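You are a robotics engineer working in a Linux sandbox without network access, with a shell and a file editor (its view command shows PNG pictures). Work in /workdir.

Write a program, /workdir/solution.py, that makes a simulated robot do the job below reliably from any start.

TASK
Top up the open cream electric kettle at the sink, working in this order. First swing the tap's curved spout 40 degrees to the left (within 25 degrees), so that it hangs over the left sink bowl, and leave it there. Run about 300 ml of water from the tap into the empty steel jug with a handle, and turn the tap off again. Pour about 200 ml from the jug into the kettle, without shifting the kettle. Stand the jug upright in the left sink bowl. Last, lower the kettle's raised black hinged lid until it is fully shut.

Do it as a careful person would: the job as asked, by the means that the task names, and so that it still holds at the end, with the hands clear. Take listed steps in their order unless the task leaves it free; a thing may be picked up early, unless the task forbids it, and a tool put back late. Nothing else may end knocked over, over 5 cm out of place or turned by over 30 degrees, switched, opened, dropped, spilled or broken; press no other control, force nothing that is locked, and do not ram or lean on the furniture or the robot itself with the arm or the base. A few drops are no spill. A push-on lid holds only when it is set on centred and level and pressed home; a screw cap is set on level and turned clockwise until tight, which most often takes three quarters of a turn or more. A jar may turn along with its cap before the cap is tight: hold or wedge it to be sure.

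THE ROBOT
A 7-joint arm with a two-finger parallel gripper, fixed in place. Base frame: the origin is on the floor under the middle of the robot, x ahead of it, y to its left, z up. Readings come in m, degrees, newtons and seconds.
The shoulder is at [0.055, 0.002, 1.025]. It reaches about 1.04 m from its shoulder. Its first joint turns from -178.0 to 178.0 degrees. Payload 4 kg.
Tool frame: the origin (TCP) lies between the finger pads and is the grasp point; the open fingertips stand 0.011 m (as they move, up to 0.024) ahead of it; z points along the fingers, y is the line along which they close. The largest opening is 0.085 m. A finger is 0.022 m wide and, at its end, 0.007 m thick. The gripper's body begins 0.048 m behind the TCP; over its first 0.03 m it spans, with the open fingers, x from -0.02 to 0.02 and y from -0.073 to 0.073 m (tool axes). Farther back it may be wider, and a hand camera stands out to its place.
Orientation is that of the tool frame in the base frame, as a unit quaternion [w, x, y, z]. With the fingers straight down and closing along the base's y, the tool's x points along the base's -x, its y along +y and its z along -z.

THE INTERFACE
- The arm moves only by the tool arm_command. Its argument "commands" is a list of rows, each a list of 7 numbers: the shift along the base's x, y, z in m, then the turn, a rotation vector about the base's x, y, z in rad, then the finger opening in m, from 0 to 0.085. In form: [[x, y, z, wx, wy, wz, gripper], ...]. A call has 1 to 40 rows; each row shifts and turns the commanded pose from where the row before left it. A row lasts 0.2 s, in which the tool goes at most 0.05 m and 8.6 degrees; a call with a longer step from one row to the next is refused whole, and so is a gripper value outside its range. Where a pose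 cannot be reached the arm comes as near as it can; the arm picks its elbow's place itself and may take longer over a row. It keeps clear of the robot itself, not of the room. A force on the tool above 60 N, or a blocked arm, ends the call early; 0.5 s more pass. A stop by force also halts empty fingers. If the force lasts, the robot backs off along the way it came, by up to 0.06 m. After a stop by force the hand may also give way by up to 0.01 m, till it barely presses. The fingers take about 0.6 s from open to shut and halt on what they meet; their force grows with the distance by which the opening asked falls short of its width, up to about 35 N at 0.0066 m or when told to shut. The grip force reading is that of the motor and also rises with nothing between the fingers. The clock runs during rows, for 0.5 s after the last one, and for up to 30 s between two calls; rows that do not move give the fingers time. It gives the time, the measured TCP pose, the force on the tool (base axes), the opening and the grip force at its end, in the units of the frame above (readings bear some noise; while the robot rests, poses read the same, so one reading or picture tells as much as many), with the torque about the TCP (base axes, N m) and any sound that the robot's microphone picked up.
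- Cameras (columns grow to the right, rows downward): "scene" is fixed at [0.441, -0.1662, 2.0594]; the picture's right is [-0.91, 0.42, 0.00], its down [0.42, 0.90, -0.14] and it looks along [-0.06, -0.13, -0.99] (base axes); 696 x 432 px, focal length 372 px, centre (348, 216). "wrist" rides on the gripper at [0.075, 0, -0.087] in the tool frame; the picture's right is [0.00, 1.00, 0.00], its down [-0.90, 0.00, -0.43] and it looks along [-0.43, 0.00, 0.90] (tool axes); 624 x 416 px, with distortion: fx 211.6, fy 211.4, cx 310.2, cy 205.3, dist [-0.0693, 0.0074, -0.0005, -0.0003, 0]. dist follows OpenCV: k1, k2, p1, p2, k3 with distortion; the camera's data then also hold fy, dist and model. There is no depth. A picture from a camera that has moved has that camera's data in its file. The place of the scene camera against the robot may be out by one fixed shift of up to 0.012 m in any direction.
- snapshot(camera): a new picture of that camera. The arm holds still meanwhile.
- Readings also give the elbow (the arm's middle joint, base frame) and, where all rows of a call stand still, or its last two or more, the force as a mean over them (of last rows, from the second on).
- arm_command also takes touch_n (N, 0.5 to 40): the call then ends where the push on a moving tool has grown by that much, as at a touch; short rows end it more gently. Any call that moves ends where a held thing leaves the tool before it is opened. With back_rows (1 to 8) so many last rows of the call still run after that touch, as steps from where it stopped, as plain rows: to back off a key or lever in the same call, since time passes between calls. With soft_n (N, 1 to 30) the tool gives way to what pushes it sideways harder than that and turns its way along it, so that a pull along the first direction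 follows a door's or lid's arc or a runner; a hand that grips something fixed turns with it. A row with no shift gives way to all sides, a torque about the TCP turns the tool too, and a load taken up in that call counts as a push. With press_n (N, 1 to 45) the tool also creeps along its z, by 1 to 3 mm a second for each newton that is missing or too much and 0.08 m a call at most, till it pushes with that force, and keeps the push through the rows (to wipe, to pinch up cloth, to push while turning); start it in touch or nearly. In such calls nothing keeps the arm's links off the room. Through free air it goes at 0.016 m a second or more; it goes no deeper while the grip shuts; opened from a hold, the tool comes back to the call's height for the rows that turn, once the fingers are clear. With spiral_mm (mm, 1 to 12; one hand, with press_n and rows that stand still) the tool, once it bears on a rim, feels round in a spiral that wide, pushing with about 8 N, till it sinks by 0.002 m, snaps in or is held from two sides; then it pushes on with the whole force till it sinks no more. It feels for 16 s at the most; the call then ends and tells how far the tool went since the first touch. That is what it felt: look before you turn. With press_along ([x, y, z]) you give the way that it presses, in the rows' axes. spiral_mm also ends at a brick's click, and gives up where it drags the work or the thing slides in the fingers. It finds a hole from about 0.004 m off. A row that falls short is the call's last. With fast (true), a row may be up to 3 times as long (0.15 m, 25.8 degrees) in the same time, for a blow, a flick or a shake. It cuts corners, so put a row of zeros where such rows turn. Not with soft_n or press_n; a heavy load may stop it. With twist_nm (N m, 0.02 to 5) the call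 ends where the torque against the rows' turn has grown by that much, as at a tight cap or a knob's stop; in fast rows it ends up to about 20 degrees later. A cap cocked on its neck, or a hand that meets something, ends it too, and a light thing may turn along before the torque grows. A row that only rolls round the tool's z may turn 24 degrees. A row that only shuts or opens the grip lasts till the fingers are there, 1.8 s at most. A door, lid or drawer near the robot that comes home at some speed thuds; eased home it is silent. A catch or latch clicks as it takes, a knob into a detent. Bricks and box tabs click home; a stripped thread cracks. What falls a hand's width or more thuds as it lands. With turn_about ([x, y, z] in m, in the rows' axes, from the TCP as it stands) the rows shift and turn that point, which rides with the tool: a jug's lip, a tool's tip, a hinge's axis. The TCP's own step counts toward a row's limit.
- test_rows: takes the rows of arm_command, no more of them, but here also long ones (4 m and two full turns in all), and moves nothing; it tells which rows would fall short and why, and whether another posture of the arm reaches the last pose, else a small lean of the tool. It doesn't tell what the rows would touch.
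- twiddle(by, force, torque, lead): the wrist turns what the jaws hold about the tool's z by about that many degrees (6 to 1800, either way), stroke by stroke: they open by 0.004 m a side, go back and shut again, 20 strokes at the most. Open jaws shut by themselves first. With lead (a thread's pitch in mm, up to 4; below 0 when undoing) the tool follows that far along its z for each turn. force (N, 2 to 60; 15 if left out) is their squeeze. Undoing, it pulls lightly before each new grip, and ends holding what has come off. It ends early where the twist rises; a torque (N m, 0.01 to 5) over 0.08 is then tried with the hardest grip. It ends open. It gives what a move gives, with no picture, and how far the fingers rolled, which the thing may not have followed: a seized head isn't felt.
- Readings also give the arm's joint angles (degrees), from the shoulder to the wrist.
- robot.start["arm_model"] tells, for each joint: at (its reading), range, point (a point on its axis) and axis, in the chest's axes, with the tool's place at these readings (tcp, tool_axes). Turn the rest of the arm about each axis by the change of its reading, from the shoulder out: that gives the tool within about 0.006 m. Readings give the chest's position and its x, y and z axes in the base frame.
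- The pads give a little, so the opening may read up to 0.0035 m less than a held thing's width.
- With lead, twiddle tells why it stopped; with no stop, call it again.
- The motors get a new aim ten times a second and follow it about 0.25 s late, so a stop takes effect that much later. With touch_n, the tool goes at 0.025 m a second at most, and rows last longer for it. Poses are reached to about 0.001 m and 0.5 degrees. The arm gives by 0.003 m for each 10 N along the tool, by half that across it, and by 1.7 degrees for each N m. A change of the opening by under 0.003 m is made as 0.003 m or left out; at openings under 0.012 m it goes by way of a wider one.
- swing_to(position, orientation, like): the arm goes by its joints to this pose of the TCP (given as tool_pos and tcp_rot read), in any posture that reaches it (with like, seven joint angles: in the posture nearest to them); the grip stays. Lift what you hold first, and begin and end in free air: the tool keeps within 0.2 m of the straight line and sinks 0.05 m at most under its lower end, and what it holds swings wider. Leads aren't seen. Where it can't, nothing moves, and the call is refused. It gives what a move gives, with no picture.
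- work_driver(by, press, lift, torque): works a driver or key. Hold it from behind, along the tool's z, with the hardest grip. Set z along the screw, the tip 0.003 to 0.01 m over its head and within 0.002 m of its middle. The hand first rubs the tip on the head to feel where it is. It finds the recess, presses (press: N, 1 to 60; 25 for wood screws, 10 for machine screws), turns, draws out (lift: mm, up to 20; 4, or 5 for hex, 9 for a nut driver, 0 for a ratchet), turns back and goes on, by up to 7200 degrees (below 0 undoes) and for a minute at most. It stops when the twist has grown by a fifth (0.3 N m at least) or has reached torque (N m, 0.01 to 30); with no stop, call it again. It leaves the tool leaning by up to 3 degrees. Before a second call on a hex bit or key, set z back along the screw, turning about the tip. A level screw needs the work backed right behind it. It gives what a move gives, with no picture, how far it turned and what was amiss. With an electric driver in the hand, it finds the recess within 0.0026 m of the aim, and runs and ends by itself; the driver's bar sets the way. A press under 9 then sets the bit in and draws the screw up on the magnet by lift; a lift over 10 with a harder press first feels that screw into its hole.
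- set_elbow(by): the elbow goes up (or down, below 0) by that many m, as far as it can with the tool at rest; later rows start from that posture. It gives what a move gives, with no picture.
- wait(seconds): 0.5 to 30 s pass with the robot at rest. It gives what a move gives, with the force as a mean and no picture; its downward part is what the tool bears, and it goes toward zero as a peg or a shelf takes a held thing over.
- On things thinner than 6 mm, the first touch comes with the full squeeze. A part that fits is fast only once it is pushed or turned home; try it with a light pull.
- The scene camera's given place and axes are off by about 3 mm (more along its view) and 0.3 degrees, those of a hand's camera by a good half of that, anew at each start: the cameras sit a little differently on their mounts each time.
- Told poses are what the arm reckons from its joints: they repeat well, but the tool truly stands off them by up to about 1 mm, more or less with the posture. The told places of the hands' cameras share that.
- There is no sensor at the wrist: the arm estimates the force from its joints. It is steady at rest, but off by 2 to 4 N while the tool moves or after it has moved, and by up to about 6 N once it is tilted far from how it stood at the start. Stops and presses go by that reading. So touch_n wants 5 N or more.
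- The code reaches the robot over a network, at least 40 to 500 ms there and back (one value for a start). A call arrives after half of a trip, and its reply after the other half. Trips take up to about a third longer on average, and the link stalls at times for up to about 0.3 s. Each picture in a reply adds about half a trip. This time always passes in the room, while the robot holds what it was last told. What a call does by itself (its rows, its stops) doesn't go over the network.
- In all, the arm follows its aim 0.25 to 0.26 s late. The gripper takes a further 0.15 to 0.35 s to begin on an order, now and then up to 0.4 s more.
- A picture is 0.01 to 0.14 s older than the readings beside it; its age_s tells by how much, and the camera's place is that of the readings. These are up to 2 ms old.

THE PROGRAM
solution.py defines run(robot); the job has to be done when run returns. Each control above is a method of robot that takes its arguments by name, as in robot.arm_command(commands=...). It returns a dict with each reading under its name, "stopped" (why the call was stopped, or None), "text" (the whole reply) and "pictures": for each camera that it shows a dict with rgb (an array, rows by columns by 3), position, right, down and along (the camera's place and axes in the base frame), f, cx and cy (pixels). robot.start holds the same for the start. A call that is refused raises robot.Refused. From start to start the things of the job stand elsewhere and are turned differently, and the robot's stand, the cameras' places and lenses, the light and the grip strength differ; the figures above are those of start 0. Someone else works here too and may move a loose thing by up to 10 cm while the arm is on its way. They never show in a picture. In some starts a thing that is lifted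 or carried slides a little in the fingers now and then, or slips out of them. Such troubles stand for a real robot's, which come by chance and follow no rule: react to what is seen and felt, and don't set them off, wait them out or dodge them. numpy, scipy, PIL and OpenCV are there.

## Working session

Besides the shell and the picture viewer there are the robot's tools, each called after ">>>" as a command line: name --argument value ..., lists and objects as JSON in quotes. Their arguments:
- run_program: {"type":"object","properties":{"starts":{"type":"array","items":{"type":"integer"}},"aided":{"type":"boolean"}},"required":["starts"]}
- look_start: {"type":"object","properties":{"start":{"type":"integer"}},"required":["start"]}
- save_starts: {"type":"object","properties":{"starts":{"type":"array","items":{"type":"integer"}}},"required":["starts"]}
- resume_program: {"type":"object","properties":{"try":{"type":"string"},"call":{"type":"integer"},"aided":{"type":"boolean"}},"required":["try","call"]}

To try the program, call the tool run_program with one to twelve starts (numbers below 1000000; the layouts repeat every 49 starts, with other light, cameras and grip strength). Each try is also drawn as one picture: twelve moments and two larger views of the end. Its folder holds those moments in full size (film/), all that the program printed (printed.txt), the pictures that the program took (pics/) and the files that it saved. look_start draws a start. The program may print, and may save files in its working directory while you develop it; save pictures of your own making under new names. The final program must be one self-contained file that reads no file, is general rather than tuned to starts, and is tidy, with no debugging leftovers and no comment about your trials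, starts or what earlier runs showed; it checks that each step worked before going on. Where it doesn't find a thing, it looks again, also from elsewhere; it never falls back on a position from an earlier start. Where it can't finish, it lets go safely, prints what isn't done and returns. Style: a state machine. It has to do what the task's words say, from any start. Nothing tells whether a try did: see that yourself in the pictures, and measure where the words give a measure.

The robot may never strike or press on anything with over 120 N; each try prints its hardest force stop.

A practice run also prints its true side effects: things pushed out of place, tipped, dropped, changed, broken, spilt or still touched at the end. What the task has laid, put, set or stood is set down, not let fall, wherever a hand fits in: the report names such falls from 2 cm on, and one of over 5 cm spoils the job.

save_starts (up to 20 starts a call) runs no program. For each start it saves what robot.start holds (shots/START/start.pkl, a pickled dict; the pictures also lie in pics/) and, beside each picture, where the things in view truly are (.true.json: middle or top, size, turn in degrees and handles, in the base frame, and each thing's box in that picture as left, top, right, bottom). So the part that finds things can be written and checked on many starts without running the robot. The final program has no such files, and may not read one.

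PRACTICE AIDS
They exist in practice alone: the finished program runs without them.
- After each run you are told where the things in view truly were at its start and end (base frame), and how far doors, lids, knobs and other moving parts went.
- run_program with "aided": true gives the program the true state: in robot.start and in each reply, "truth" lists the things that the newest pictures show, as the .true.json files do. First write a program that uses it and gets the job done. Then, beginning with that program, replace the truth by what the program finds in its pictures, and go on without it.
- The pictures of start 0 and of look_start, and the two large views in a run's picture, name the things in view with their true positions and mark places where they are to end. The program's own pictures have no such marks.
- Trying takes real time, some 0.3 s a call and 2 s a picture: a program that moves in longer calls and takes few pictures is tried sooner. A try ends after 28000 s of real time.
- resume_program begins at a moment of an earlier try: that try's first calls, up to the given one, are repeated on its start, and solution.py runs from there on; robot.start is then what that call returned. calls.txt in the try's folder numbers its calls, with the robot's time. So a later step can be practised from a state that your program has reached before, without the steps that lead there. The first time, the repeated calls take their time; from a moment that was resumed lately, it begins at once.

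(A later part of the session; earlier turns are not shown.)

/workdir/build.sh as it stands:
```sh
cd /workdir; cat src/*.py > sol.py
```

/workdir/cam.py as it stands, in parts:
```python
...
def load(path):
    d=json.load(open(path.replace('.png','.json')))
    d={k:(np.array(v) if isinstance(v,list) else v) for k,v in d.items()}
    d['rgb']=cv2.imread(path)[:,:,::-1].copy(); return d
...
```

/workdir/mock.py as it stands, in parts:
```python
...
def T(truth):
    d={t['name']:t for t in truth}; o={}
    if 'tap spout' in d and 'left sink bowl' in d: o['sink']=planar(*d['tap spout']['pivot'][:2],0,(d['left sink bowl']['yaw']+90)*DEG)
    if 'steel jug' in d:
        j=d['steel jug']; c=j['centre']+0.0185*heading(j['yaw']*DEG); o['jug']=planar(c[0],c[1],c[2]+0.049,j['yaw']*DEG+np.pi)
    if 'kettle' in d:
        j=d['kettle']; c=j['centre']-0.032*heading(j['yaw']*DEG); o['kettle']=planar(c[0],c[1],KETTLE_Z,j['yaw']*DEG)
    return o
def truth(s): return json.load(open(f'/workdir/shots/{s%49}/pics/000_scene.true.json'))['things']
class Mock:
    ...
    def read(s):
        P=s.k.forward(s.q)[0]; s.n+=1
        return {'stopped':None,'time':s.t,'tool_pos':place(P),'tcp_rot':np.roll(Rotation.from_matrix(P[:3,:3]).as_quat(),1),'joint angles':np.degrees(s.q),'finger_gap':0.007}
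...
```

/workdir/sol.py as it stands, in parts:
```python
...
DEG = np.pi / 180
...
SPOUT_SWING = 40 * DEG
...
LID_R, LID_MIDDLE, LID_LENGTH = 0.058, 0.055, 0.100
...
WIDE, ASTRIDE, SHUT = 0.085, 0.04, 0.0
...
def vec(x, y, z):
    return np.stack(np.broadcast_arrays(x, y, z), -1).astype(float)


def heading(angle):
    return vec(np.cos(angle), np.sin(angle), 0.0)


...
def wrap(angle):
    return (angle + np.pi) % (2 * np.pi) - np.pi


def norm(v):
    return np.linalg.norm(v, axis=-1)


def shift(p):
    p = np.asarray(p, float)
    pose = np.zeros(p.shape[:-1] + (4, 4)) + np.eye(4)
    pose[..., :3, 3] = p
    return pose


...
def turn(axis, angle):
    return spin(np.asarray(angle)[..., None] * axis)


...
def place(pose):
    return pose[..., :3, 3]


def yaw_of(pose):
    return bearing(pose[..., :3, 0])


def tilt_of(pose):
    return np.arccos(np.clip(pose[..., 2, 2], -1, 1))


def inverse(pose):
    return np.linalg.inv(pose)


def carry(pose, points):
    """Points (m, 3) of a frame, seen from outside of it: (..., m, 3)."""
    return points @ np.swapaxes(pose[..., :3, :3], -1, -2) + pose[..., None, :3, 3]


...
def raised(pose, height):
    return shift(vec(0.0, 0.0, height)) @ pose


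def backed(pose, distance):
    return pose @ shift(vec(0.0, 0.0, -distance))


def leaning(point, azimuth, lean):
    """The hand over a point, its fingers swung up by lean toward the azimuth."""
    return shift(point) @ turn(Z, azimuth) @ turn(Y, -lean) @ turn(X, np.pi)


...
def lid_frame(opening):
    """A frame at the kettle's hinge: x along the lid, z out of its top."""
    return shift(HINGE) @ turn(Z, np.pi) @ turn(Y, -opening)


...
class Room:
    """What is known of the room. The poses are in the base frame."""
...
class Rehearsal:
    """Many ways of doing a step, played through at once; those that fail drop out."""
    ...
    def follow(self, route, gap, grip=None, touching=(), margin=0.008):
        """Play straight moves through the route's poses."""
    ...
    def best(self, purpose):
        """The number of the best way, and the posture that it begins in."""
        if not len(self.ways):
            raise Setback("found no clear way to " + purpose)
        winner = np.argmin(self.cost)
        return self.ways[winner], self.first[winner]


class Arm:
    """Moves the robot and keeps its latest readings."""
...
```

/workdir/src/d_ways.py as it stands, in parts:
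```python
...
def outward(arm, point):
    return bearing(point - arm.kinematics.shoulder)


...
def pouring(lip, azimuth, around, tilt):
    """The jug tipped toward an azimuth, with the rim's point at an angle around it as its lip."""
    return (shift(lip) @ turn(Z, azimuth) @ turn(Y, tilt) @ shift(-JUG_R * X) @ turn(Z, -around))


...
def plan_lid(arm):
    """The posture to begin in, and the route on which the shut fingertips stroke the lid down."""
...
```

```bash
cd /workdir && cat src/d_ways.py && cat mock.py && cat cam.py
```

```text
# ---------------------------------------------------------------- ways of doing the steps

CARRY_Z = 1.08  # the jug's rim, when its foot clears the rack, the deck and the lid
GATE = np.array([-0.30, 0.18])  # where the jug passes in and out of the left bowl
PINCH_R, PINCH_DEPTH = 0.053, 0.015
OVER_RIM = 0.07


def outward(arm, point):
    return bearing(point - arm.kinematics.shoulder)


def plan_view(arm, target, distance, slant):
    """A pose from which the hand's camera sees a target, above the fingers in its picture."""
    aside, steeper = combinations(np.arange(-60, 61, 15) * DEG, [0, -8 * DEG, 8 * DEG, 16 * DEG])
    azimuth, angle = outward(arm, target) + aside, slant + steeper
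    eye = target + distance * (np.cos(angle)[:, None] * Z - np.sin(angle)[:, None] * heading(azimuth))
    poses = leaning(eye, azimuth, angle + CAMERA_PITCH - 8 * DEG) @ shift(-CAMERA_PLACE)
    trial = Rehearsal(arm, np.abs(aside) + 8 * np.abs(steeper), poses)
    way, posture = trial.follow([poses], arm.gap, margin=0.012).best("a place to look from")
    return posture, poses[way]


def plan_swing(arm):
    """The posture to begin in, and the hand's poses along the spout's swing."""
    room = arm.room
    arc, pitch = combinations(np.array([15, 30, 45, 60]) * DEG, np.array([-15, 0, 15]) * DEG)
    before = room.swing
    swings = np.linspace(before, SPOUT_SWING, 9)
    grips = [backed(room.sink @ spout_frame(swing, arc) @ turn(Y, pitch), 0.003) for swing in swings]
    trial = Rehearsal(arm, np.abs(pitch) + np.abs(arc - 30 * DEG), backed(grips[0], 0.08))
    for room.swing, grip in zip([*swings, swings[-1]], [*grips, backed(grips[-1], 0.08)]):
        trial.follow([grip], 0.06, touching=("spout",))
    room.swing = before
    way, posture = trial.best("swing the spout")
    return posture, [grip[way] for grip in grips]


def lever_grip(room, pitch, opening):
    return backed(room.sink @ lever_frame(opening) @ shift(0.075 * X) @ turn(Y, -pitch), 0.008)


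def plan_lever(arm, widest):
    """The posture to begin in, and the hand's pitch against the lever's axis."""
    pitch = np.array([15, 25, 35, 45, 55]) * DEG
    shut, opened = (lever_grip(arm.room, pitch, opening) for opening in (0.0, widest))
    trial = Rehearsal(arm, 2 * np.abs(pitch - 30 * DEG), backed(shut, 0.09))
    trial.follow([shut], 0.03, touching=("lever",), margin=0.002)
    trial.follow([opened, shut], 0.01, touching=("lever",), margin=0.002)
    way, posture = trial.best("the tap's lever")
    return posture, pitch[way]


def pinch(jug, azimuth, side, lean):
    """The hand with a finger on each face of the jug's wall, to its left or right."""
    spot = np.asarray(side)[..., None] * PINCH_R * heading(azimuth + np.pi / 2) - PINCH_DEPTH * Z
    return leaning(place(jug) + spot, azimuth, lean)


def pinch_choices(arm):
    """Azimuth, side, lean and cost of the pinches that keep off the jug's handle."""
    jug = arm.room.jug
    aside, side, lean = combinations(np.arange(-60, 61, 12) * DEG, [-1, 1],
                                     np.array([20, 30, 40, 48]) * DEG)
    azimuth = outward(arm, place(jug)) + aside
    free = np.abs(wrap(azimuth + side * np.pi / 2 - yaw_of(jug))) > 55 * DEG
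    cost = 0.3 * np.abs(aside) + 2 * np.abs(lean - 28 * DEG)
    return azimuth[free], side[free], lean[free], cost[free]


def rehearse_pinch(arm, cost, pinches):
    trial = Rehearsal(arm, cost, raised(pinches, OVER_RIM))
    return trial.follow([pinches], ASTRIDE, touching=("jug",))


def upright(room, spot, z, yaw):
    """The jug's pose over a spot in the sink's frame; its yaw is in the base frame."""
    spot = np.asarray(spot)
    return shift(place(room.sink @ shift(vec(spot[..., 0], spot[..., 1], z)))) @ turn(Z, yaw)


def way_down(room, jug, spot, yaw):
    """The jug's poses from where it hangs to just over a spot on the left bowl's floor."""
    low = BOWL_Z + JUG_HEIGHT
    landing = [upright(room, spot, low + 0.04, yaw), upright(room, spot, low + 0.015, yaw)]
    if np.min(place(jug)[..., 2]) < DECK_Z:
        return landing
    return [upright(room, GATE, CARRY_Z, yaw), upright(room, GATE + [0.03, 0], 0.87, yaw)] + landing


def lift_height(jug):
    return 0.075 if place(jug)[2] > DECK_Z else 0.04


def plan_fetch(arm, spot):
    """The posture to begin in, and a pinch with which the jug can be stood on the spot."""
    room = arm.room
    azimuth, side, lean, cost = (np.repeat(values, 5) for values in pinch_choices(arm))
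    aside = np.resize(np.array([-30, -15, 0, 15, 30]) * DEG, len(cost))
    yaw = yaw_of(room.jug) + yaw_of(room.sink) + aside - azimuth
    pinches = pinch(room.jug, azimuth, side, lean)
    grip = inverse(pinches) @ room.jug
    lifted = raised(room.jug, lift_height(room.jug))
    trial = rehearse_pinch(arm, cost + 0.3 * np.abs(aside), pinches)
    trial.follow([raised(pinches, lift_height(room.jug))], SHUT, touching=("jug",))
    trial.follow([jug @ inverse(grip) for jug in way_down(room, lifted, spot, yaw)], SHUT, grip)
    way, posture = trial.best("fetch the jug")
    return posture, pinches[way]


def plan_set_down(arm, grip, spots):
    """The hand's route for standing the held jug on one of the spots, best on the first."""
    room = arm.room
    choice, aside = combinations(range(len(spots)), np.arange(-60, 61, 10) * DEG)
    hand_yaw = bearing(inverse(grip)[:3, 0])
    route = [jug @ inverse(grip) for jug in way_down(
        room, arm.aim @ grip, np.array(spots)[choice.astype(int)], yaw_of(room.sink) + aside - hand_yaw)]
    trial = Rehearsal(arm, 0.3 * choice + 0.3 * np.abs(aside)).follow(route, SHUT, grip, margin=0.004)
    trial.follow([raised(route[-1], -0.015), raised(route[-1], 0.05)], ASTRIDE, touching=("jug",),
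                 margin=0.002)
    way, _ = trial.best("set the jug down")
    return [pose[way] for pose in route]


def pouring(lip, azimuth, around, tilt):
    """The jug tipped toward an azimuth, with the rim's point at an angle around it as its lip."""
    return (shift(lip) @ turn(Z, azimuth) @ turn(Y, tilt) @ shift(-JUG_R * X) @ turn(Z, -around))


class Pours:
    """Random ways to pour into the kettle, each with one of the grips given."""

    FIRST_TILT, LAST_TILT = 40 * DEG, 77 * DEG

    def __init__(self, arm, grips, cost, count=12000, kept=220):
        self.room = room = arm.room
        draw = arm.random.uniform
        self.choice = arm.random.integers(len(grips), size=count)
        self.grip = grips[self.choice]
        from_fingers = draw(70 * DEG, 290 * DEG, count)
        self.around = bearing(place(inverse(self.grip))) + from_fingers
        self.azimuth = draw(-np.pi, np.pi, count)
        drop = draw(0.05, 0.12, count)
        self.lip = place(room.kettle) - 0.014 * heading(self.azimuth) + drop[:, None] * Z
        self.height = draw(0.04, 0.12, count)
        self.cost = cost[self.choice] + 25 * (drop - 0.05)
        self.keep(np.abs(wrap(self.around)) > 50 * DEG)
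        past_lid = np.abs(wrap(self.azimuth - yaw_of(room.kettle))) < 115 * DEG
        self.keep(past_lid)
        for hand in (self.hand(self.FIRST_TILT), self.hand(self.LAST_TILT), self.hover()):
            span = norm(arm.kinematics.wrist_reach(hand))
            self.cost = self.cost + np.where(span < 0.725, (np.maximum(span - 0.67, 0) / 0.06) ** 2, np.inf)
        self.keep(np.isfinite(self.cost))
        self.keep(np.argsort(self.cost)[:2500])
        for tilt in (self.FIRST_TILT, 60 * DEG, self.LAST_TILT):
            clear = room.hand_clearance(self.hand(tilt), SHUT, self.grip)
            self.cost = self.cost + (np.maximum(0.02 - clear, 0) / 0.015) ** 2
            self.keep(clear > 0.008)
        self.keep(np.argsort(self.cost + draw(0, 1, len(self.cost)))[:kept])

    def keep(self, which):
        for name in ("choice", "grip", "around", "azimuth", "lip", "height", "cost"):
            setattr(self, name, getattr(self, name)[which])

    def hand(self, tilt):
        return pouring(self.lip, self.azimuth, self.around, tilt) @ inverse(self.grip)

    def hover(self):
        lip = self.lip + self.height[..., None] * Z
        return pouring(lip, self.azimuth, self.around, 30 * DEG) @ inverse(self.grip)

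    def way_there(self, jug):
        """The hand's route from a jug that hangs in or over the left bowl to the first tilt."""
        yaw = yaw_of(jug)
        halfway = yaw + wrap(self.azimuth - self.around - yaw) / 2
        jugs = [upright(self.room, GATE, CARRY_Z, yaw),
                upright(self.room, [-0.34, -0.05], CARRY_Z, halfway)]
        if np.min(place(jug)[..., 2]) < DECK_Z:
            jugs.insert(0, upright(self.room, GATE + [0.03, 0], 0.87, yaw))
        return [pose @ inverse(self.grip) for pose in jugs] + [self.hover(), self.hand(self.FIRST_TILT)]

    def rehearse(self, trial, jug):
        tilts = [self.hand(tilt) for tilt in np.linspace(self.FIRST_TILT, self.LAST_TILT, 4)[1:]]
        return trial.follow(self.way_there(jug) + tilts, SHUT, self.grip, margin=0.006)


def plan_take(arm):
    """The posture to begin in, and a pinch with which the jug can be poured from."""
    jug = arm.room.jug
    azimuth, side, lean, cost = pinch_choices(arm)
    pinches = pinch(jug, azimuth, side, lean)
    trial = rehearse_pinch(arm, cost, pinches)
    trial.best("the jug")
    pinches = pinches[trial.ways]
    pours = Pours(arm, inverse(pinches) @ jug, trial.cost)
    pinches = pinches[pours.choice]
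    trial = rehearse_pinch(arm, pours.cost, pinches)
    way, posture = pours.rehearse(trial, jug).best("pour into the kettle")
    return posture, pinches[way]


def plan_pour(arm, grip):
    """The best way to pour with the jug as it is held."""
    pours = Pours(arm, grip[None], np.zeros(1))
    way, _ = pours.rehearse(Rehearsal(arm, pours.cost), arm.aim @ grip).best("pour into the kettle")
    pours.keep(way)
    return pours


def plan_lid(arm):
    """The posture to begin in, and the route on which the shut fingertips stroke the lid down."""
    room = arm.room
    aside, lean, side, early = combinations(
        np.arange(-75, 76, 15) * DEG, np.array([0, 10, 20, 30, 40]) * DEG, [-1, 1],
        np.array([14, 26, 38]) * DEG)
    azimuth = outward(arm, place(room.kettle)) + aside

    def fingertips_at(opening):
        spot = room.kettle @ lid_frame(opening) @ shift(vec(0.07, 0.035 * side, 0.02))
        return backed(leaning(place(spot), azimuth, lean), 0.012)
    route = [fingertips_at(share * (room.lid + early) + (1 - share) * 8 * DEG)
             for share in np.linspace(1, 0, 11)]
    entry = backed(route[0], 0.07)
    trial = Rehearsal(arm, 0.3 * np.abs(aside) + 2 * lean + early, entry).follow(route[:1], SHUT)
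    before = room.lid
    for share, pose in zip(np.linspace(1, 0, 11)[1:], route[1:]):
        room.lid = share * before
        trial.follow([pose], SHUT, touching=("lid",), margin=0.004)
    room.lid = before
    way, posture = trial.best("the kettle's lid")
    return posture, [entry[way]] + [pose[way] for pose in route]


import pickle,json,time,sys,numpy as np
import sol
from sol import *
np.set_printoptions(precision=3,suppress=True,linewidth=200)
def T(truth):
    d={t['name']:t for t in truth}; o={}
    if 'tap spout' in d and 'left sink bowl' in d: o['sink']=planar(*d['tap spout']['pivot'][:2],0,(d['left sink bowl']['yaw']+90)*DEG)
    if 'steel jug' in d:
        j=d['steel jug']; c=j['centre']+0.0185*heading(j['yaw']*DEG); o['jug']=planar(c[0],c[1],c[2]+0.049,j['yaw']*DEG+np.pi)
    if 'kettle' in d:
        j=d['kettle']; c=j['centre']-0.032*heading(j['yaw']*DEG); o['kettle']=planar(c[0],c[1],KETTLE_Z,j['yaw']*DEG)
    return o
def truth(s): return json.load(open(f'/workdir/shots/{s%49}/pics/000_scene.true.json'))['things']
class Mock:
    def __init__(s,k):
        s.start=pickle.load(open(f'/workdir/shots/{k}/start.pkl','rb')); s.k=Kinematics(s.start); s.q=np.radians(s.start['joint angles']); s.aim=s.k.forward(s.q)[0]; s.t=0; s.n=0
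    def read(s):
        P=s.k.forward(s.q)[0]; s.n+=1
        return {'stopped':None,'time':s.t,'tool_pos':place(P),'tcp_rot':np.roll(Rotation.from_matrix(P[:3,:3]).as_quat(),1),'joint angles':np.degrees(s.q),'finger_gap':0.007}
    def arm_command(s,commands,**k):
        for r in commands:
            assert norm(np.array(r[:3]))<=0.05 and norm(np.array(r[3:6]))<=8.6*DEG
            p=place(s.aim)+r[:3]; s.aim=spin(r[3:6])@s.aim; s.aim[:3,3]=p; s.q=np.clip(s.k.approach(s.q,s.aim)[0],s.k.low,s.k.high); s.t+=0.2
        s.t+=0.6; return s.read()
    def swing_to(s,position,orientation,like):
        s.aim=shift(position); s.aim[:3,:3]=Rotation.from_quat(np.roll(orientation,-1)).as_matrix()
        q=s.k.approach(np.radians(like),s.aim)[0]; s.t+=1+np.abs(q-s.q).max()/0.5; s.q=q; return s.read()
def whole(k,rand=False):
    m=Mock(k); room=Room(); t=T(truth(k)); room.sink,room.jug,room.kettle=t['sink'],t['jug'],t['kettle']; arm=Arm(m,room); log=[]
    if rand:
        r=np.random.default_rng(rand); room.kettle=room.sink@planar(r.uniform(-.39,-.12),r.uniform(-.32,-.13),KETTLE_Z,r.uniform(-3.14,3.14)); room.jug=room.sink@planar(r.uniform(-.33,-.17),r.uniform(.42,.77),1.009,r.uniform(-3.14,3.14))
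    st='view'
    try:
        arm.transfer(*plan_view(arm,place(room.sink@shift([-0.25,-0.22,0.84])),0.36,5*DEG)); log.append(m.n)
        st='swing'; q,g=plan_swing(arm); arm.gap=0.06; arm.transfer(q,backed(g[0],0.08)); arm.move(*g,backed(g[-1],0.08)); room.swing=SPOUT_SWING
        st='view2'; arm.gap=WIDE; arm.transfer(*plan_view(arm,place(room.jug),0.24,8*DEG))
        st='fetch'; spot=stream_foot(room.swing)[:2]; q,p=plan_fetch(arm,spot); arm.gap=ASTRIDE; arm.transfer(q,raised(p,OVER_RIM)); arm.move(p,raised(p,0.075)); grip=inverse(p)@room.jug
        st='down'; r=plan_set_down(arm,grip,[spot]); arm.move(*r,raised(r[-1],-0.015)); room.jug=arm.aim@grip; arm.move(raised(arm.aim,0.07))
        st='lever'; q,pitch=plan_lever(arm,30*DEG); arm.gap=0.03; arm.transfer(q,backed(lever_grip(room,pitch,0.),0.09)); log.append(round(pitch/DEG))
        st='view3'; arm.gap=WIDE; arm.transfer(*plan_view(arm,place(room.jug),0.17,25*DEG))
        st='take'; t0=time.time(); q,p=plan_take(arm); log.append('%.1fs'%(time.time()-t0)); arm.gap=ASTRIDE; arm.transfer(q,raised(p,OVER_RIM)); arm.move(p,raised(p,0.04)); grip=inverse(p)@room.jug
        st='pour'; P=plan_pour(arm,grip); r=P.way_there(arm.aim@grip); arm.move(*r,P.hand(55*DEG),P.hand(72*DEG))
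        log.append('lean %.0f drop %.3f gam %.0f vsLid %.0f'%(180-tilt_of(p)/DEG,P.lip[2]-KETTLE_Z,wrap(P.around-bearing(place(inverse(grip))))/DEG,wrap(P.azimuth-yaw_of(room.kettle))/DEG)); log.append((m.q/DEG).round())
        arm.move(P.hand(55*DEG),*r[::-1][:3])
        st='stand'; r=plan_set_down(arm,grip,[(-.27,.2),(-.24,.19),(-.21,.19)]); arm.move(*r,raised(r[-1],-0.015)); room.jug=arm.aim@grip; arm.move(raised(arm.aim,0.07))
        st='lid'; q,r=plan_lid(arm); arm.gap=SHUT; arm.transfer(q,r[0]); arm.move(*r); log.append('lidlean %.0f'%(180-tilt_of(r[0])/DEG))
        st='ok'
    except Setback as e: log.append('FAIL '+st+': '+str(e))
    print(k,rand,'t=%.0f'%m.t,*log,flush=True)
if __name__=='__main__':
    for k in eval(sys.argv[1]): whole(*(k if isinstance(k,tuple) else (k,)))
import numpy as np, json, cv2, pickle, glob
from dev import *
def load(path):
    d=json.load(open(path.replace('.png','.json')))
    d={k:(np.array(v) if isinstance(v,list) else v) for k,v in d.items()}
    d['rgb']=cv2.imread(path)[:,:,::-1].copy(); return d
def proj(c,P):
    P=np.asarray(P,float)-c['position']
    z=P@c['along']; x=P@c['right']/z; y=P@c['down']/z
    if 'dist' in c:
        k1,k2,p1,p2,k3=c['dist']; r2=x*x+y*y; f=1+k1*r2+k2*r2**2+k3*r2**3
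        x,y=x*f+2*p1*x*y+p2*(r2+2*x*x),y*f+p1*(r2+2*y*y)+2*p2*x*y
    return np.stack([c['f']*x+c['cx'],c.get('fy',c['f'])*y+c['cy']],-1)
def ray(c,uv):
    uv=np.array(uv,float).reshape(-1,1,2)
    K=np.array([[c['f'],0,c['cx']],[0,c.get('fy',c['f']),c['cy']],[0,0,1]])
    n=cv2.undistortPointsIter(uv,K,np.array(c.get('dist',np.zeros(5)),float),None,None,(3,50,1e-8)).reshape(-1,2)
    d=n[:,:1]*c['right']+n[:,1:]*c['down']+c['along']
    return d/np.linalg.norm(d,axis=1)[:,None]
def tri(obs):
    A=np.zeros((3,3));b=np.zeros(3)
    for c,uv in obs:
        d=ray(c,uv)[0]; M=np.eye(3)-np.outer(d,d); A+=M; b+=M@c['position']
    p=np.linalg.solve(A,b); return p,[np.round(proj(c,p)-uv,1) for c,uv in obs]
def rect(c,P):
    uv=proj(c,P).astype(np.float32); 
    im=cv2.remap(c['rgb'],uv[...,0],uv[...,1],cv2.INTER_CUBIC)
    im[((P-c['position'])@c['along'])<0.01]=0
    return im
def truth(s): return json.load(open(f'shots/{s}/pics/000_scene.true.json'))['things']
def grid(im,x0,y0,res,step=0.05,sx=1,sy=1):
    # column j = x0+sx*j*res ; row i = y0+sy*i*res
    im=np.ascontiguousarray(im); H,W=im.shape[:2]; o=im.copy()
    for k in range(-60,60):
        v=k*step; j=int(round((v-x0)/res*sx)); i=int(round((v-y0)/res*sy))
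        if 0<=j<W: cv2.line(o,(j,0),(j,H),(0,255,0),1); cv2.putText(im,'%.2f'%v,(j+2,12),0,0.4,(255,255,0),1); cv2.putText(o,'%.2f'%v,(j+2,12),0,0.4,(255,255,0),1)
        if 0<=i<H: cv2.line(o,(0,i),(W,i),(0,255,0),1); cv2.putText(im,'%.2f'%v,(2,i-2),0,0.4,(255,255,0),1); cv2.putText(o,'%.2f'%v,(2,i-2),0,0.4,(255,255,0),1)
    return cv2.addWeighted(im,0.75,o,0.25,0)
def save(n,im): cv2.imwrite('v/'+n+'.png',np.ascontiguousarray(im[:,:,::-1]))
```

```bash
cd /workdir && cat dev.py solution.py mont.py && ls runs runs/007_start0 runs/007_start0/pics runs/008*/pics | head -120; cat shots/0/pics/000_scene.true.json | head -c 3500
```

```text
import numpy as np, json, time, os, sys, pickle
from scipy.spatial.transform import Rotation as Rot
from kin import Arm, rot
np.set_printoptions(precision=4,suppress=True,linewidth=200)
def qR(q): return Rot.from_quat([q[1],q[2],q[3],q[0]]).as_matrix()
def Rq(R):
    x,y,z,w=Rot.from_matrix(R).as_quat(); return [w,x,y,z]
def rv(R): return Rot.from_matrix(R).as_rotvec()
CAMP=np.array([0.075,0,-0.087]); CAMR=np.array([[0,1,0],[-0.903,0,-0.43],[-0.43,0,0.903]]).T
def look(eye,target,down_hint):
    eye=np.array(eye,float)
    a=np.array(target,float)-eye; a/=np.linalg.norm(a)
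    d=np.array(down_hint,float); d-=a*(a@d); d/=np.linalg.norm(d)
    r=np.cross(d,a)
    R=Rot.from_matrix(np.array([r,d,a]).T@CAMR.T).as_matrix()
    return eye-R@CAMP,R
def ik(arm,p,R,q0,pref=0.0,it=200):
    q=np.array(q0,float); lo,hi=arm.rng.T
    for k in range(it):
        t,Rt,P,A=arm.fk(q)
        e=np.r_[p-t,0.3*rv(R@Rt.T)]
        J=np.r_[np.cross(A,t-P).T,0.3*A.T]
        Ji=J.T@np.linalg.inv(J@J.T+1e-4*np.eye(6))
        dq=Ji@e
        if pref and k<it*0.7:
            g=-q*np.array([0,0,1,0,.3,0,.1]); g=g-0.5*(2*(q-(lo+hi)/2)/(hi-lo))**11*8
            dq+=pref*(np.eye(7)-Ji@J)@g
        elif np.linalg.norm(e)<1e-4: break
        m=np.abs(dq).max()
        q=np.clip(q+dq*min(1,0.2/m),lo,hi)
    t,Rt,_,_=arm.fk(q)
    return q,np.linalg.norm(np.r_[p-t,0.3*rv(R@Rt.T)])
def natural(arm,p,R):
    w=p-0.31*R[:,2]; az=np.arctan2(w[1],w[0]-0.06); best=None
    for q5,q6,q7 in [(0,70,0),(0,70,100),(0,70,-100),(0,-50,0),(90,60,-90),(-90,60,90)]:
        q,e=ik(arm,p,R,np.r_[az,np.radians([30,0,70,q5,q6,q7])],0.1,100)
        c=e*1000+abs(q[2])+0.2*abs(q[4])+0.1*abs(q[6])
        if best is None or c<best[0]: best=(c,q,e)
    return best[1],best[2]
class Sink:
    def __init__(s,truth):
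        d={t['name']:t for t in truth}
        s.o=np.array([*d['tap spout']['pivot'][:2],0]); s.yaw=np.radians(d['left sink bowl']['yaw']+90); s.R=rot([0,0,1],s.yaw)
    def w(s,p): return s.o+np.array(p,float)@s.R.T
    def d(s,v): return np.array(v,float)@s.R.T
    def l(s,p): return (np.array(p,float)-s.o)@s.R
class A:
    def __init__(s,robot,start=None):
        s.r=robot; s.last=robot.start; s.sync(); s.g=0.085; s.arm=Arm(start or robot.start); s.verbose=True
    def sync(s): s.p=np.array(s.last['tool_pos']); s.R=qR(s.last['tcp_rot'])
    @property
    def q(s): return np.radians(s.last['joint angles'])
    def rep(s,n,p):
        l=s.last
        if s.verbose: print(n,np.round(p,3),'err',np.round(np.array(l['tool_pos'])-p,4),l['stopped'],'t',l['time'],'F',l['force'],'T',l['torque'],'gap',l['finger_gap'],l['gripper_force'],'q',l['joint angles'],[ (k,v) for k,v in l.items() if 'sound' in k or 'heard' in k])
    def go(s,p,R=None,g=None,v=0.04,w=7,still=0,**k):
        R=s.R if R is None else R; g=s.g if g is None else g; p=np.array(p,float)
        d=p-s.p; r=rv(R@s.R.T)
        n=max(1,int(np.ceil(max(np.linalg.norm(d)/v,np.degrees(np.linalg.norm(r))/w))))
        rows=[[*(d/n),*(r/n),g]]*n+[[0,0,0,0,0,0,g]]*still
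        for i in range(0,len(rows),40):
            s.last=s.r.arm_command(commands=rows[i:i+40],**k)
            if s.last['stopped']: break
        s.p=p; s.R=R; s.g=g; s.rep('go',p)
        if s.last['stopped'] or np.linalg.norm(s.last['tool_pos']-p)>0.01: s.sync()
    def swing(s,p,R):
        q,e=natural(s.arm,np.array(p),R)
        if e>0.002: print('no ik',p,e,np.degrees(q)); return False
        try: s.last=s.r.swing_to(position=list(map(float,p)),orientation=list(map(float,Rq(R))),like=list(map(float,np.degrees(q))))
        except s.r.Refused as x: print('refused',x); return False
        s.p=np.array(p,float); s.R=R; s.rep('swing',p); return True
    def snap(s,c='wrist'): return s.r.snapshot(camera=c)
Z=np.array([0,0,1.])
def az(a): return np.array([np.cos(a),np.sin(a),0])
def frame(z,x):
    z=np.array(z,float); z/=np.linalg.norm(z); x=np.array(x,float); x-=z*(z@x); x/=np.linalg.norm(x)
    return np.array([x,np.cross(z,x),z]).T
def leaning(a,lam):
    return frame(np.sin(lam)*az(a)-np.cos(lam)*Z,np.cos(lam)*az(a)+np.sin(lam)*Z)
def path(a,poses,g=None,**k):
    g=a.g if g is None else g; rows=[]
    for p,R in poses:
        rows.append([*(p-a.p),*rv(R@a.R.T),g]); a.p=np.array(p); a.R=R
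    for i in range(0,len(rows),40):
        a.last=a.r.arm_command(commands=rows[i:i+40],**k)
        if a.last['stopped']: a.rep('path',a.p); a.sync(); return
    a.g=g; a.rep('path',a.p)
def thing(a,n,r=None):
    for t in (r or a.last)['truth']:
        if t['name']==n: return t
rad=np.radians
import sys; sys.path.insert(0,'/workdir')
from dev import *
def run(robot):
    st=pickle.load(open('/workdir/shots/0/start.pkl','rb'))
    print(robot.start.keys())
    a=A(robot,st); S=Sink(json.load(open('/workdir/shots/0/pics/000_scene.true.json'))['things']); a.g=0
    R2=leaning(S.yaw,rad(30)); n=S.w(0.222*az(rad(134.3)))
    ax=S.d([0.94,0.33,0]); ax/=np.linalg.norm(ax); v=np.cross(ax,Z); piv=S.w([-0.033,-0.010,0.959])
    def lv(t,back=0):
        d=np.sin(rad(40+t))*v+np.cos(rad(40+t))*Z; z=np.cos(rad(25))*ax-np.sin(rad(25))*d
        return piv+0.075*d-(back+0.008)*z, frame(z,d)
    a.p,a.R=lv(0)
    for k,(ang,hold) in enumerate([(20,15),(20,15),(30,10)]):
        up=list(np.arange(5,ang+1,5))
        path(a,[lv(t) for t in up+[ang]*hold+up[-2::-1]+[0,-3,-3]])
        a.go(*lv(-5),still=2)
        a.go(a.p,g=0.03,still=1); a.go(*lv(0,0.06)); r=a.snap(); print(thing(a,'tap lever',r)['now']); a.go(*lv(0,0.2))
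        a.last=robot.set_elbow(by=0.3); a.rep('elbow',a.p); print(a.last['text'])
        a.go(n+S.d([-0.2,0,1.05]),R2,g=0.085);a.go(n+S.d([-0.1,0,0.84]),leaning(S.yaw,rad(35)));a.snap()
        a.go(n+S.d([-0.06,0,0.78]),leaning(S.yaw,rad(35)));a.snap(); a.snap('scene')
        if k==2: break
        a.go(n+S.d([-0.2,0,1.05]),R2)
        a.go(*lv(0,0.2),g=0.03); a.go(*lv(0,0.06)); a.go(*lv(0),v=0.015); a.go(a.p,g=0,still=2)
    # grasp and test tilt
    p=n+S.d([0,0.053,0.73])
    a.go(p+0.06*Z,R2,g=0.04); a.go(p,v=0.015); a.go(p,g=0,still=3); a.go(p+0.04*Z,v=0.01,still=3); r=a.snap(); print(thing(a,'steel jug',r))
    a.go(p+S.d([-0.13,0,0.1]),v=0.02,still=3); r=a.snap(); print(thing(a,'steel jug',r))
    for t in (20,35,45,55,65,70):
        a.go(a.p,leaning(S.yaw,rad(30-t)),w=3,still=5); r=a.snap(); print(t,thing(a,'steel jug',r))
    a.snap('scene')
    a.go(a.p,R2,w=4,still=5); r=a.snap(); print(thing(a,'steel jug',r))
import sys,cv2,numpy as np
out=sys.argv[1]; cols=int(sys.argv[2]); sc=float(sys.argv[3]); fs=sys.argv[4:]
ims=[cv2.imread(f) for f in fs]
h=max(i.shape[0] for i in ims); w=max(i.shape[1] for i in ims)
H,W=int(h*sc),int(w*sc)
rows=(len(ims)+cols-1)//cols
M=np.zeros((rows*H,cols*W,3),np.uint8)
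for k,(i,f) in enumerate(zip(ims,fs)):
    i=cv2.resize(i,None,fx=sc,fy=sc,interpolation=cv2.INTER_AREA if sc<1 else cv2.INTER_CUBIC)[:H,:W]
    lab=f.replace('shots/','').replace('runs/','').replace('/pics','').replace('.png','')[-32:]
    cv2.putText(i,lab,(3,13),0,0.45,(0,255,255),1)
    M[(k//cols)*H:(k//cols)*H+i.shape[0],(k%cols)*W:(k%cols)*W+i.shape[1]]=i
cv2.imwrite(out,M)
runs:
002_start1
005_start0
006_start0
007_start0
008_start0

runs/007_start0:
calls.txt
film
film.png
pics
printed.txt
solution.py

runs/007_start0/pics:
000_scene.json
000_scene.png
000_wrist.json
000_wrist.png
003_scene.json
003_scene.png
005_scene.json
005_scene.png
007_wrist.json
007_wrist.png
015_wrist.json
015_wrist.png
018_wrist.json
018_wrist.png
022_wrist.json
022_wrist.png
025_wrist.json
025_wrist.png
030_scene.json
030_scene.png
032_wrist.json
032_wrist.png
036_wrist.json
036_wrist.png
038_wrist.json
038_wrist.png
043_wrist.json
043_wrist.png
046_wrist.json
046_wrist.png
049_scene.json
049_scene.png
053_wrist.json
053_wrist.png
058_wrist.json
058_wrist.png
061_wrist.json
061_wrist.png

runs/008_start0/pics:
053_wrist.json
053_wrist.png
060_wrist.json
060_wrist.png
063_wrist.json
063_wrist.png
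064_scene.json
064_scene.png
077_wrist.json
077_wrist.png
084_wrist.json
084_wrist.png
086_wrist.json
086_wrist.png
087_scene.json
087_scene.png
099_wrist.json
099_wrist.png
105_wrist.json
105_wrist.png
108_wrist.json
108_wrist.png
109_scene.json
109_scene.png
114_wrist.json
114_wrist.png
117_wrist.json
117_wrist.png
119_wrist.json
119_wrist.png
121_wrist.json
121_wrist.png
124_wrist.json
124_wrist.png
126_wrist.json
126_wrist.png
128_wrist.json
128_wrist.png
130_wrist.json
130_wrist.png
131_scene.json
131_scene.png
133_wrist.json
133_wrist.png
{"time_s": 0.0, "things": [{"name": "tap spout", "centre": [0.46, -0.584, 1.193], "handles": [[0.378, -0.484, 1.185]], "moves": "turns", "axis": [0.0, 0.0, 1.0], "pivot": [0.52, -0.657, 0.893], "now": 0.0, "shut_open": [0.0, 75.0], "box": [232, 96, 324, 159]}, {"name": "steel jug", "centre": [0.719, -0.064, 0.96], "size": [0.151, 0.114, 0.1], "yaw": 112.0, "tilt": 0, "foot_top_z": [0.91, 1.01], "box": [257, 325, 303, 379]}, {"name": "kettle", "centre": [0.166, -0.696, 0.743], "size": [0.219, 0.156, 0.196], "yaw": -89.0, "tilt": 0, "foot_top_z": [0.645, 0.841], "handles": [[0.167, -0.79, 0.758]], "box": [339, 78, 379, 146]}, {"name": "left sink bowl", "top": [0.474, -0.311, 0.645], "size": [0.31, 0.32], "yaw": -135.0}, {"name": "kettle lid", "centre": [0.166, -0.718, 0.901], "handles": [[0.166, -0.739, 0.921]], "moves": "turns", "axis": [1.0, 0.01, 0.0], "pivot": [0.166, -0.726, 0.844], "now": 81.8, "shut_open": [0.0, 82.0], "box": [338, 73, 370, 95]}]}
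```

View /workdir/start0/pics/000_scene.png

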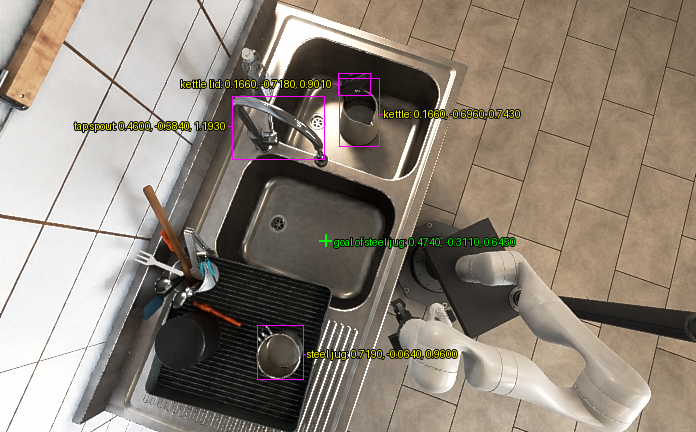

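```bash
cd /workdir && python3 - <<'E'
import re
s=open('src/d_ways.py').read()
s=s.replace('''        drop = draw(0.05, 0.12, count)
        self.lip = place(room.kettle) - 0.014 * heading(self.azimuth) + drop[:, None] * Z
        self.height = draw(0.04, 0.12, count)
        self.cost = cost[self.choice] + 25 * (drop - 0.05)
''','''        drop, off_lid = draw(0.02, 0.09, count), draw(0, 0.015, count)
        self.lip = (carry(room.kettle, vec(-off_lid, 0.0, drop)) - 0.014 * heading(self.azimuth))
        self.height = draw(0.02, 0.10, count)
        self.cost = cost[self.choice] + 40 * drop + 60 * off_lid
''')
s=s.replace('''        return pouring(self.lip, self.azimuth, self.around, tilt) @ inverse(self.grip)

    def hover(self):
        lip = self.lip + self.height[..., None] * Z
''','''        """The lip comes down as the jug's belly rises off the kettle's rim."""
        lip = self.lip + 0.046 / np.tan(tilt) * Z
        return pouring(lip, self.azimuth, self.around, tilt) @ inverse(self.grip)

    def hover(self):
        lip = self.lip + (0.06 + self.height[..., None]) * Z
''')
open('src/d_ways.py','w').write(s)
E
sh build.sh; cat > t2.py <<'E'
from mock import *
import sol
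k=int(sys.argv[1])
m=Mock(k); room=Room(); t=T(truth(k)); room.sink,room.jug,room.kettle=t['sink'],None,t['kettle']; room.swing=SPOUT_SWING; arm=Arm(m,room)
print(place(inverse(room.sink)@room.kettle), (yaw_of(room.kettle)-yaw_of(room.sink))/DEG, outward(arm,place(room.kettle))/DEG, yaw_of(room.kettle)/DEG, norm(place(room.kettle)-arm.kinematics.shoulder))
f=Rehearsal.follow
def g(self,*a,**k):
    n=len(self.ways); r=f(self,*a,**k); print(n,'->',len(self.ways),end='; '); return r
Rehearsal.follow=g
plan_lid(arm)
E
python3 t2.py 0; python3 mock.py "range(4)"
```

```text
[-0.246 -0.256  0.841] -44.00000000000001 -80.57612641872154 -89.00000000000001 0.6996624973308502
494 -> 0; 0 -> 0; 0 -> 0; 0 -> 0; 0 -> 0; 0 -> 0; 0 -> 0; 0 -> 0; 0 -> 0; 0 -> 0; 0 -> 0; 0 False t=59 2 25 1.3s lean 30 drop 0.026 gam 162 vsLid -52 [-106.   72.   -8.   46.  -66.  105.   55.] FAIL lid: found no clear way to the kettle's lid
1 False t=72 2 25 2.1s lean 30 drop 0.062 gam -176 vsLid 42 [-92.  39.  -9. 103.  22. -35. -92.] lidlean 0
2 False t=72 4 25 0.2s lean 20 drop 0.074 gam 150 vsLid -15 [-105.   72.  -37.   46.  -52.   70.   52.] lidlean 20
3 False t=73 2 25 2.3s lean 40 drop 0.046 gam 153 vsLid -8 [-31.  42.  64. 112. -26.  -3.  78.] lidlean 0Traceback (most recent call last):
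  File "/workdir/t2.py", line 10, in <module>
    plan_lid(arm)
    ~~~~~~~~^^^^^
  File "/workdir/sol.py", line 837, in plan_lid
    way, posture = trial.best("the kettle's lid")
                   ~~~~~~~~~~^^^^^^^^^^^^^^^^^^^^
  File "/workdir/sol.py", line 476, in best
    raise Setback("found no clear way to " + purpose)
sol.Setback: found no clear way to the kettle's lid
```

```bash
cd /workdir && python3 - <<'E'
s=open('src/d_ways.py').read()
i=s.index('def plan_lid(arm):')
s=s[:i]+'''def plan_lid(arm, count=600):
    """The posture to begin in, and the route on which the shut fingertips stroke the lid down."""
    room, draw = arm.room, arm.random.uniform
    aside, lean = draw(-100, 100, count) * DEG, draw(0, 50, count) * DEG
    early, roll = draw(10, 45, count) * DEG, draw(-90, 90, count) * DEG
    around = draw(50, 90, count) * DEG * arm.random.choice([-1, 1], count)
    spot = shift(0.036 * heading(around) + [LID_MIDDLE + 0.003, 0, 0.02])
    azimuth = outward(arm, place(room.kettle)) + aside

    def fingertips_at(opening):
        tips = place(room.kettle @ lid_frame(opening) @ spot)
        return backed(leaning(tips, azimuth, lean), 0.012) @ turn(Z, roll)
    shares = np.linspace(1, 0, 11)
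    route = [fingertips_at(share * (room.lid + early) + (1 - share) * 8 * DEG) for share in shares]
    entry = raised(route[0], 0.07)
    trial = Rehearsal(arm, 0.3 * np.abs(aside) + 2 * lean + early, entry).follow(route[:1], SHUT)
    before = room.lid
    for share, pose in zip(shares[1:], route[1:]):
        room.lid = share * before
        trial.follow([pose], SHUT, touching=("lid",), margin=0.004)
    room.lid = before
    way, posture = trial.best("the kettle's lid")
    return posture, [entry[way]] + [pose[way] for pose in route]


'''
open('src/d_ways.py','w').write(s)
E
sh build.sh; cat > t2.py <<'E'
from mock import *
import sol
f=Rehearsal.follow
def g(self,*a,**k):
    n=len(self.ways); r=f(self,*a,**k); L.append(len(self.ways)); return r
Rehearsal.follow=g
for k in range(49):
    m=Mock(k); room=Room(); t=T(truth(k)); room.sink,room.jug,room.kettle=t['sink'],None,t['kettle']; room.swing=SPOUT_SWING; arm=Arm(m,room); L=[]
    t0=time.time()
    try: q,r=plan_lid(arm); res='lean %.0f'%(180-tilt_of(r[0])/DEG)
    except Setback: res='FAIL'
    print(k,place(inverse(room.sink)@room.kettle)[:2], 'hinge vs out %.0f'%(wrap(yaw_of(room.kettle)-outward(arm,place(room.kettle)))/DEG), 'dist %.2f'%norm(place(room.kettle)-arm.kinematics.shoulder),L[0],L[-1],res,'%.1f'%(time.time()-t0))
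E
python3 t2.py
```

```text
0 [-0.246 -0.256] hinge vs out -8 dist 0.70 3 3 lean 29 0.2
1 [-0.192 -0.29 ] hinge vs out -178 dist 0.72 625 579 lean 8 0.4
2 [-0.118 -0.243] hinge vs out -79 dist 0.80 110 108 lean 18 0.2
3 [-0.336 -0.223] hinge vs out 113 dist 0.61 432 416 lean 4 0.3
4 [-0.324 -0.223] hinge vs out -134 dist 0.62 435 433 lean 1 0.3
5 [-0.22  -0.225] hinge vs out 65 dist 0.66 179 179 lean 1 0.3
6 [-0.293 -0.285] hinge vs out -132 dist 0.65 509 496 lean 1 0.4
7 [-0.265 -0.182] hinge vs out 11 dist 0.69 15 7 lean 28 0.2
8 [-0.171 -0.226] hinge vs out 124 dist 0.67 398 391 lean 11 0.4
9 [-0.248 -0.221] hinge vs out 171 dist 0.67 603 602 lean 8 0.4
10 [-0.146 -0.241] hinge vs out -50 dist 0.75 35 33 lean 18 0.2
11 [-0.297 -0.295] hinge vs out 102 dist 0.75 278 277 lean 4 0.3
12 [-0.323 -0.14 ] hinge vs out -49 dist 0.54 252 244 lean 2 0.3
13 [-0.233 -0.274] hinge vs out 140 dist 0.72 555 522 lean 8 0.4
14 [-0.258 -0.254] hinge vs out -171 dist 0.73 616 554 lean 8 0.4
15 [-0.281 -0.149] hinge vs out 6 dist 0.61 91 68 lean 7 0.2
16 [-0.318 -0.234] hinge vs out 173 dist 0.60 562 560 lean 8 0.4
17 [-0.301 -0.28 ] hinge vs out -151 dist 0.70 542 528 lean 9 0.4
18 [-0.156 -0.186] hinge vs out -155 dist 0.74 597 507 lean 9 0.4
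19 [-0.354 -0.244] hinge vs out 37 dist 0.61 175 174 lean 1 0.3
20 [-0.166 -0.23 ] hinge vs out -163 dist 0.73 609 533 lean 8 0.4
21 [-0.282 -0.129] hinge vs out -134 dist 0.65 527 481 lean 1 0.4
22 [-0.128 -0.225] hinge vs out 140 dist 0.76 450 370 lean 4 0.4
23 [-0.153 -0.218] hinge vs out 118 dist 0.78 280 246 lean 4 0.3
24 [-0.295 -0.265] hinge vs out -171 dist 0.70 604 583 lean 8 0.4
25 [-0.337 -0.151] hinge vs out -40 dist 0.59 207 192 lean 2 0.2
26 [-0.219 -0.148] hinge vs out -61 dist 0.67 197 189 lean 5 0.2
27 [-0.172 -0.279] hinge vs out 78 dist 0.81 66 66 lean 35 0.2
28 [-0.357 -0.237] hinge vs out 57 dist 0.61 249 248 lean 1 0.3
29 [-0.13  -0.179] hinge vs out -46 dist 0.72 39 37 lean 15 0.2
30 [-0.139 -0.247] hinge vs out -75 dist 0.77 121 119 lean 18 0.2
31 [-0.331 -0.189] hinge vs out -15 dist 0.56 187 179 lean 8 0.2
32 [-0.297 -0.293] hinge vs out 164 dist 0.75 592 481 lean 8 0.4
33 [-0.301 -0.154] hinge vs out -81 dist 0.62 374 369 lean 11 0.3
34 [-0.388 -0.265] hinge vs out 106 dist 0.56 454 402 lean 4 0.4
35 [-0.27  -0.321] hinge vs out 152 dist 0.69 601 575 lean 8 0.4
36 [-0.143 -0.295] hinge vs out 152 dist 0.72 582 553 lean 8 0.4
37 [-0.314 -0.272] hinge vs out -41 dist 0.69 22 22 lean 18 0.2
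38 [-0.346 -0.321] hinge vs out 169 dist 0.63 535 510 lean 8 0.4
39 [-0.297 -0.258] hinge vs out 153 dist 0.63 581 576 lean 8 0.4
40 [-0.289 -0.175] hinge vs out 56 dist 0.61 195 191 lean 1 0.3
41 [-0.321 -0.161] hinge vs out -13 dist 0.55 186 178 lean 8 0.2
42 [-0.387 -0.254] hinge vs out 86 dist 0.59 373 338 lean 0 0.3
43 [-0.235 -0.163] hinge vs out -108 dist 0.68 459 448 lean 1 0.3
44 [-0.229 -0.284] hinge vs out 69 dist 0.77 77 76 lean 18 0.2
45 [-0.161 -0.192] hinge vs out -64 dist 0.76 78 74 lean 18 0.2
46 [-0.157 -0.133] hinge vs out -57 dist 0.72 88 85 lean 15 0.2
47 [-0.224 -0.252] hinge vs out -166 dist 0.73 619 551 lean 8 0.4
48 [-0.25  -0.213] hinge vs out -128 dist 0.64 538 529 lean 1 0.4
```

```bash
cd /workdir && python3 - <<'E'
import json,glob,collections
c=collections.Counter()
for s in range(60):
    for t in json.load(open(f'shots/{s}/pics/000_scene.true.json'))['things']:
        c[(t['name'],t.get('now'),tuple(t.get('size',())),tuple(t.get('foot_top_z',())))]+=1
for k,v in sorted(c.items(),key=str): print(k,v)
E
grep -a "steel jug" runs/008_start0/printed.txt | tail -3; tail -5 runs/008_start0/calls.txt; cat runs/008_start0/pics/114_wrist.json; grep -a -m2 "set_elbow\|sound\|elbow" runs/008_start0/printed.txt | cut -c1-600; grep -a -A12 -m1 "^elbow" runs/008_start0/printed.txt | cut -c1-400
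```

```text
('bottle cap', None, (0.032, 0.031, 0.03), (1.115, 1.145)) 1
('drain tray', None, (0.416, 0.448, 0.055), (0.896, 0.951)) 7
('kettle lid', 81.8, (), ()) 56
('kettle lid', 81.9, (), ()) 1
('kettle lid', 82.0, (), ()) 3
('kettle', None, (0.219, 0.156, 0.196), (0.645, 0.841)) 59
('kettle', None, (0.219, 0.156, 0.196), (0.645, 0.842)) 1
('left sink bowl', None, (0.31, 0.32), ()) 60
('melon baller', None, (0.03, 0.017, 0.149), (0.911, 1.062)) 1
('nylon ladle', None, (0.072, 0.04, 0.183), (0.898, 1.085)) 1
('serving spoon', None, (0.044, 0.012, 0.205), (0.908, 1.116)) 1
('spray head', 10.0, (), ()) 2
('steel jug', None, (0.151, 0.114, 0.1), (0.91, 1.01)) 60
('steel tongs', None, (0.048, 0.036, 0.238), (0.935, 1.176)) 1
('tap lever', 0.0, (), ()) 2
('tap spout', 0.0, (), ()) 60
('teal tongs arm', -3.0, (), ()) 4
('teal tongs', None, (0.022, 0.013, 0.255), (0.923, 1.161)) 1
('teal tongs', None, (0.022, 0.013, 0.255), (0.924, 1.162)) 1
('tongs arm', -0.0, (), ()) 1
('utensil pot', None, (0.098, 0.098, 0.118), (0.91, 1.028)) 1
('washing-up liquid bottle', None, (0.092, 0.05, 0.234), (0.893, 1.127)) 1
('wooden spatula', None, (0.038, 0.006, 0.39), (0.933, 1.271)) 1
65 {'name': 'steel jug', 'centre': [0.425, -0.32, 0.81], 'size': [0.151, 0.114, 0.1], 'yaw': 64.0, 'tilt': 56, 'foot_top_z': [0.709, 0.911]}
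70 {'name': 'steel jug', 'centre': [0.435, -0.309, 0.823], 'size': [0.151, 0.114, 0.1], 'yaw': 59.0, 'tilt': 64, 'foot_top_z': [0.722, 0.923]}
{'name': 'steel jug', 'centre': [0.464, -0.336, 0.815], 'size': [0.151, 0.114, 0.1], 'yaw': 75.0, 'tilt': 1, 'foot_top_z': [0.763, 0.868]}
104 175.4 s arm_command
105 175.5 s snapshot
106 175.7 s snapshot
107 180.8 s arm_command
108 180.9 s snapshot
{"position": [0.5736, -0.4124, 0.8829], "right": [-0.7052, -0.7088, -0.014], "down": [-0.7056, 0.7037, -0.0831], "along": [0.0687, -0.0488, -0.9964], "f": 211.6, "cx": 310.2, "cy": 205.3, "fy": 211.4, "dist": [-0.0693, 0.0074, -0.0005, -0.0003, 0], "model": "radial", "age_s": 0.04}dict_keys(['stopped', 'text', 'time', 'tool_pos', 'tcp_rot', 'force', 'mean force', 'torque', 'finger_gap', 'gripper_force', 'joint angles', 'elbow', "joints allow a turn about the tool's z of", 'chest position', 'chest axes', 'truth', 'pictures', 'arm_model'])
elbow [ 0.274 -0.654  1.084] err [-0.0005  0.     -0.0009] None t 75.8 F [-1.2, -0.8, 0.9] T [-0.06, 0.05, 0.51] gap 0.0305 0.1 q [70.0, -51.6, 156.2, 62.5, -56.4, 73.6, 63.3] []
elbow [ 0.274 -0.654  1.084] err [-0.0005  0.     -0.0009] None t 75.8 F [-1.2, -0.8, 0.9] T [-0.06, 0.05, 0.51] gap 0.0305 0.1 q [70.0, -51.6, 156.2, 62.5, -56.4, 73.6, 63.3] []
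time: 75.8
tool_pos: [0.2738, -0.6535, 1.0829]
tcp_rot: [-0.176, 0.729, -0.355, 0.559]
force: [-1.2, -0.8, 0.9]
torque: [-0.06, 0.05, 0.51]
finger_gap: 0.0305
gripper_force: 0.1
joint angles: [70.0, -51.6, 156.2, 62.5, -56.4, 73.6, 63.3]
elbow: [-0.0359, -0.3149, 1.288]
out of reach, approached as far as the arm can: row 1
chest position: [-0.0001, 0.0, 1.0247]
chest axes: [[1.0, 0.0, 0.0], [0.0, 1.0, 0.0], [0.0, 0.0, 1.0]]
```

```bash
cd /workdir && python3 mont.py v/m.png 3 0.8 runs/008_start0/pics/{060,063,114,121,126,130}_wrist.png
```

```text
(no output)
```

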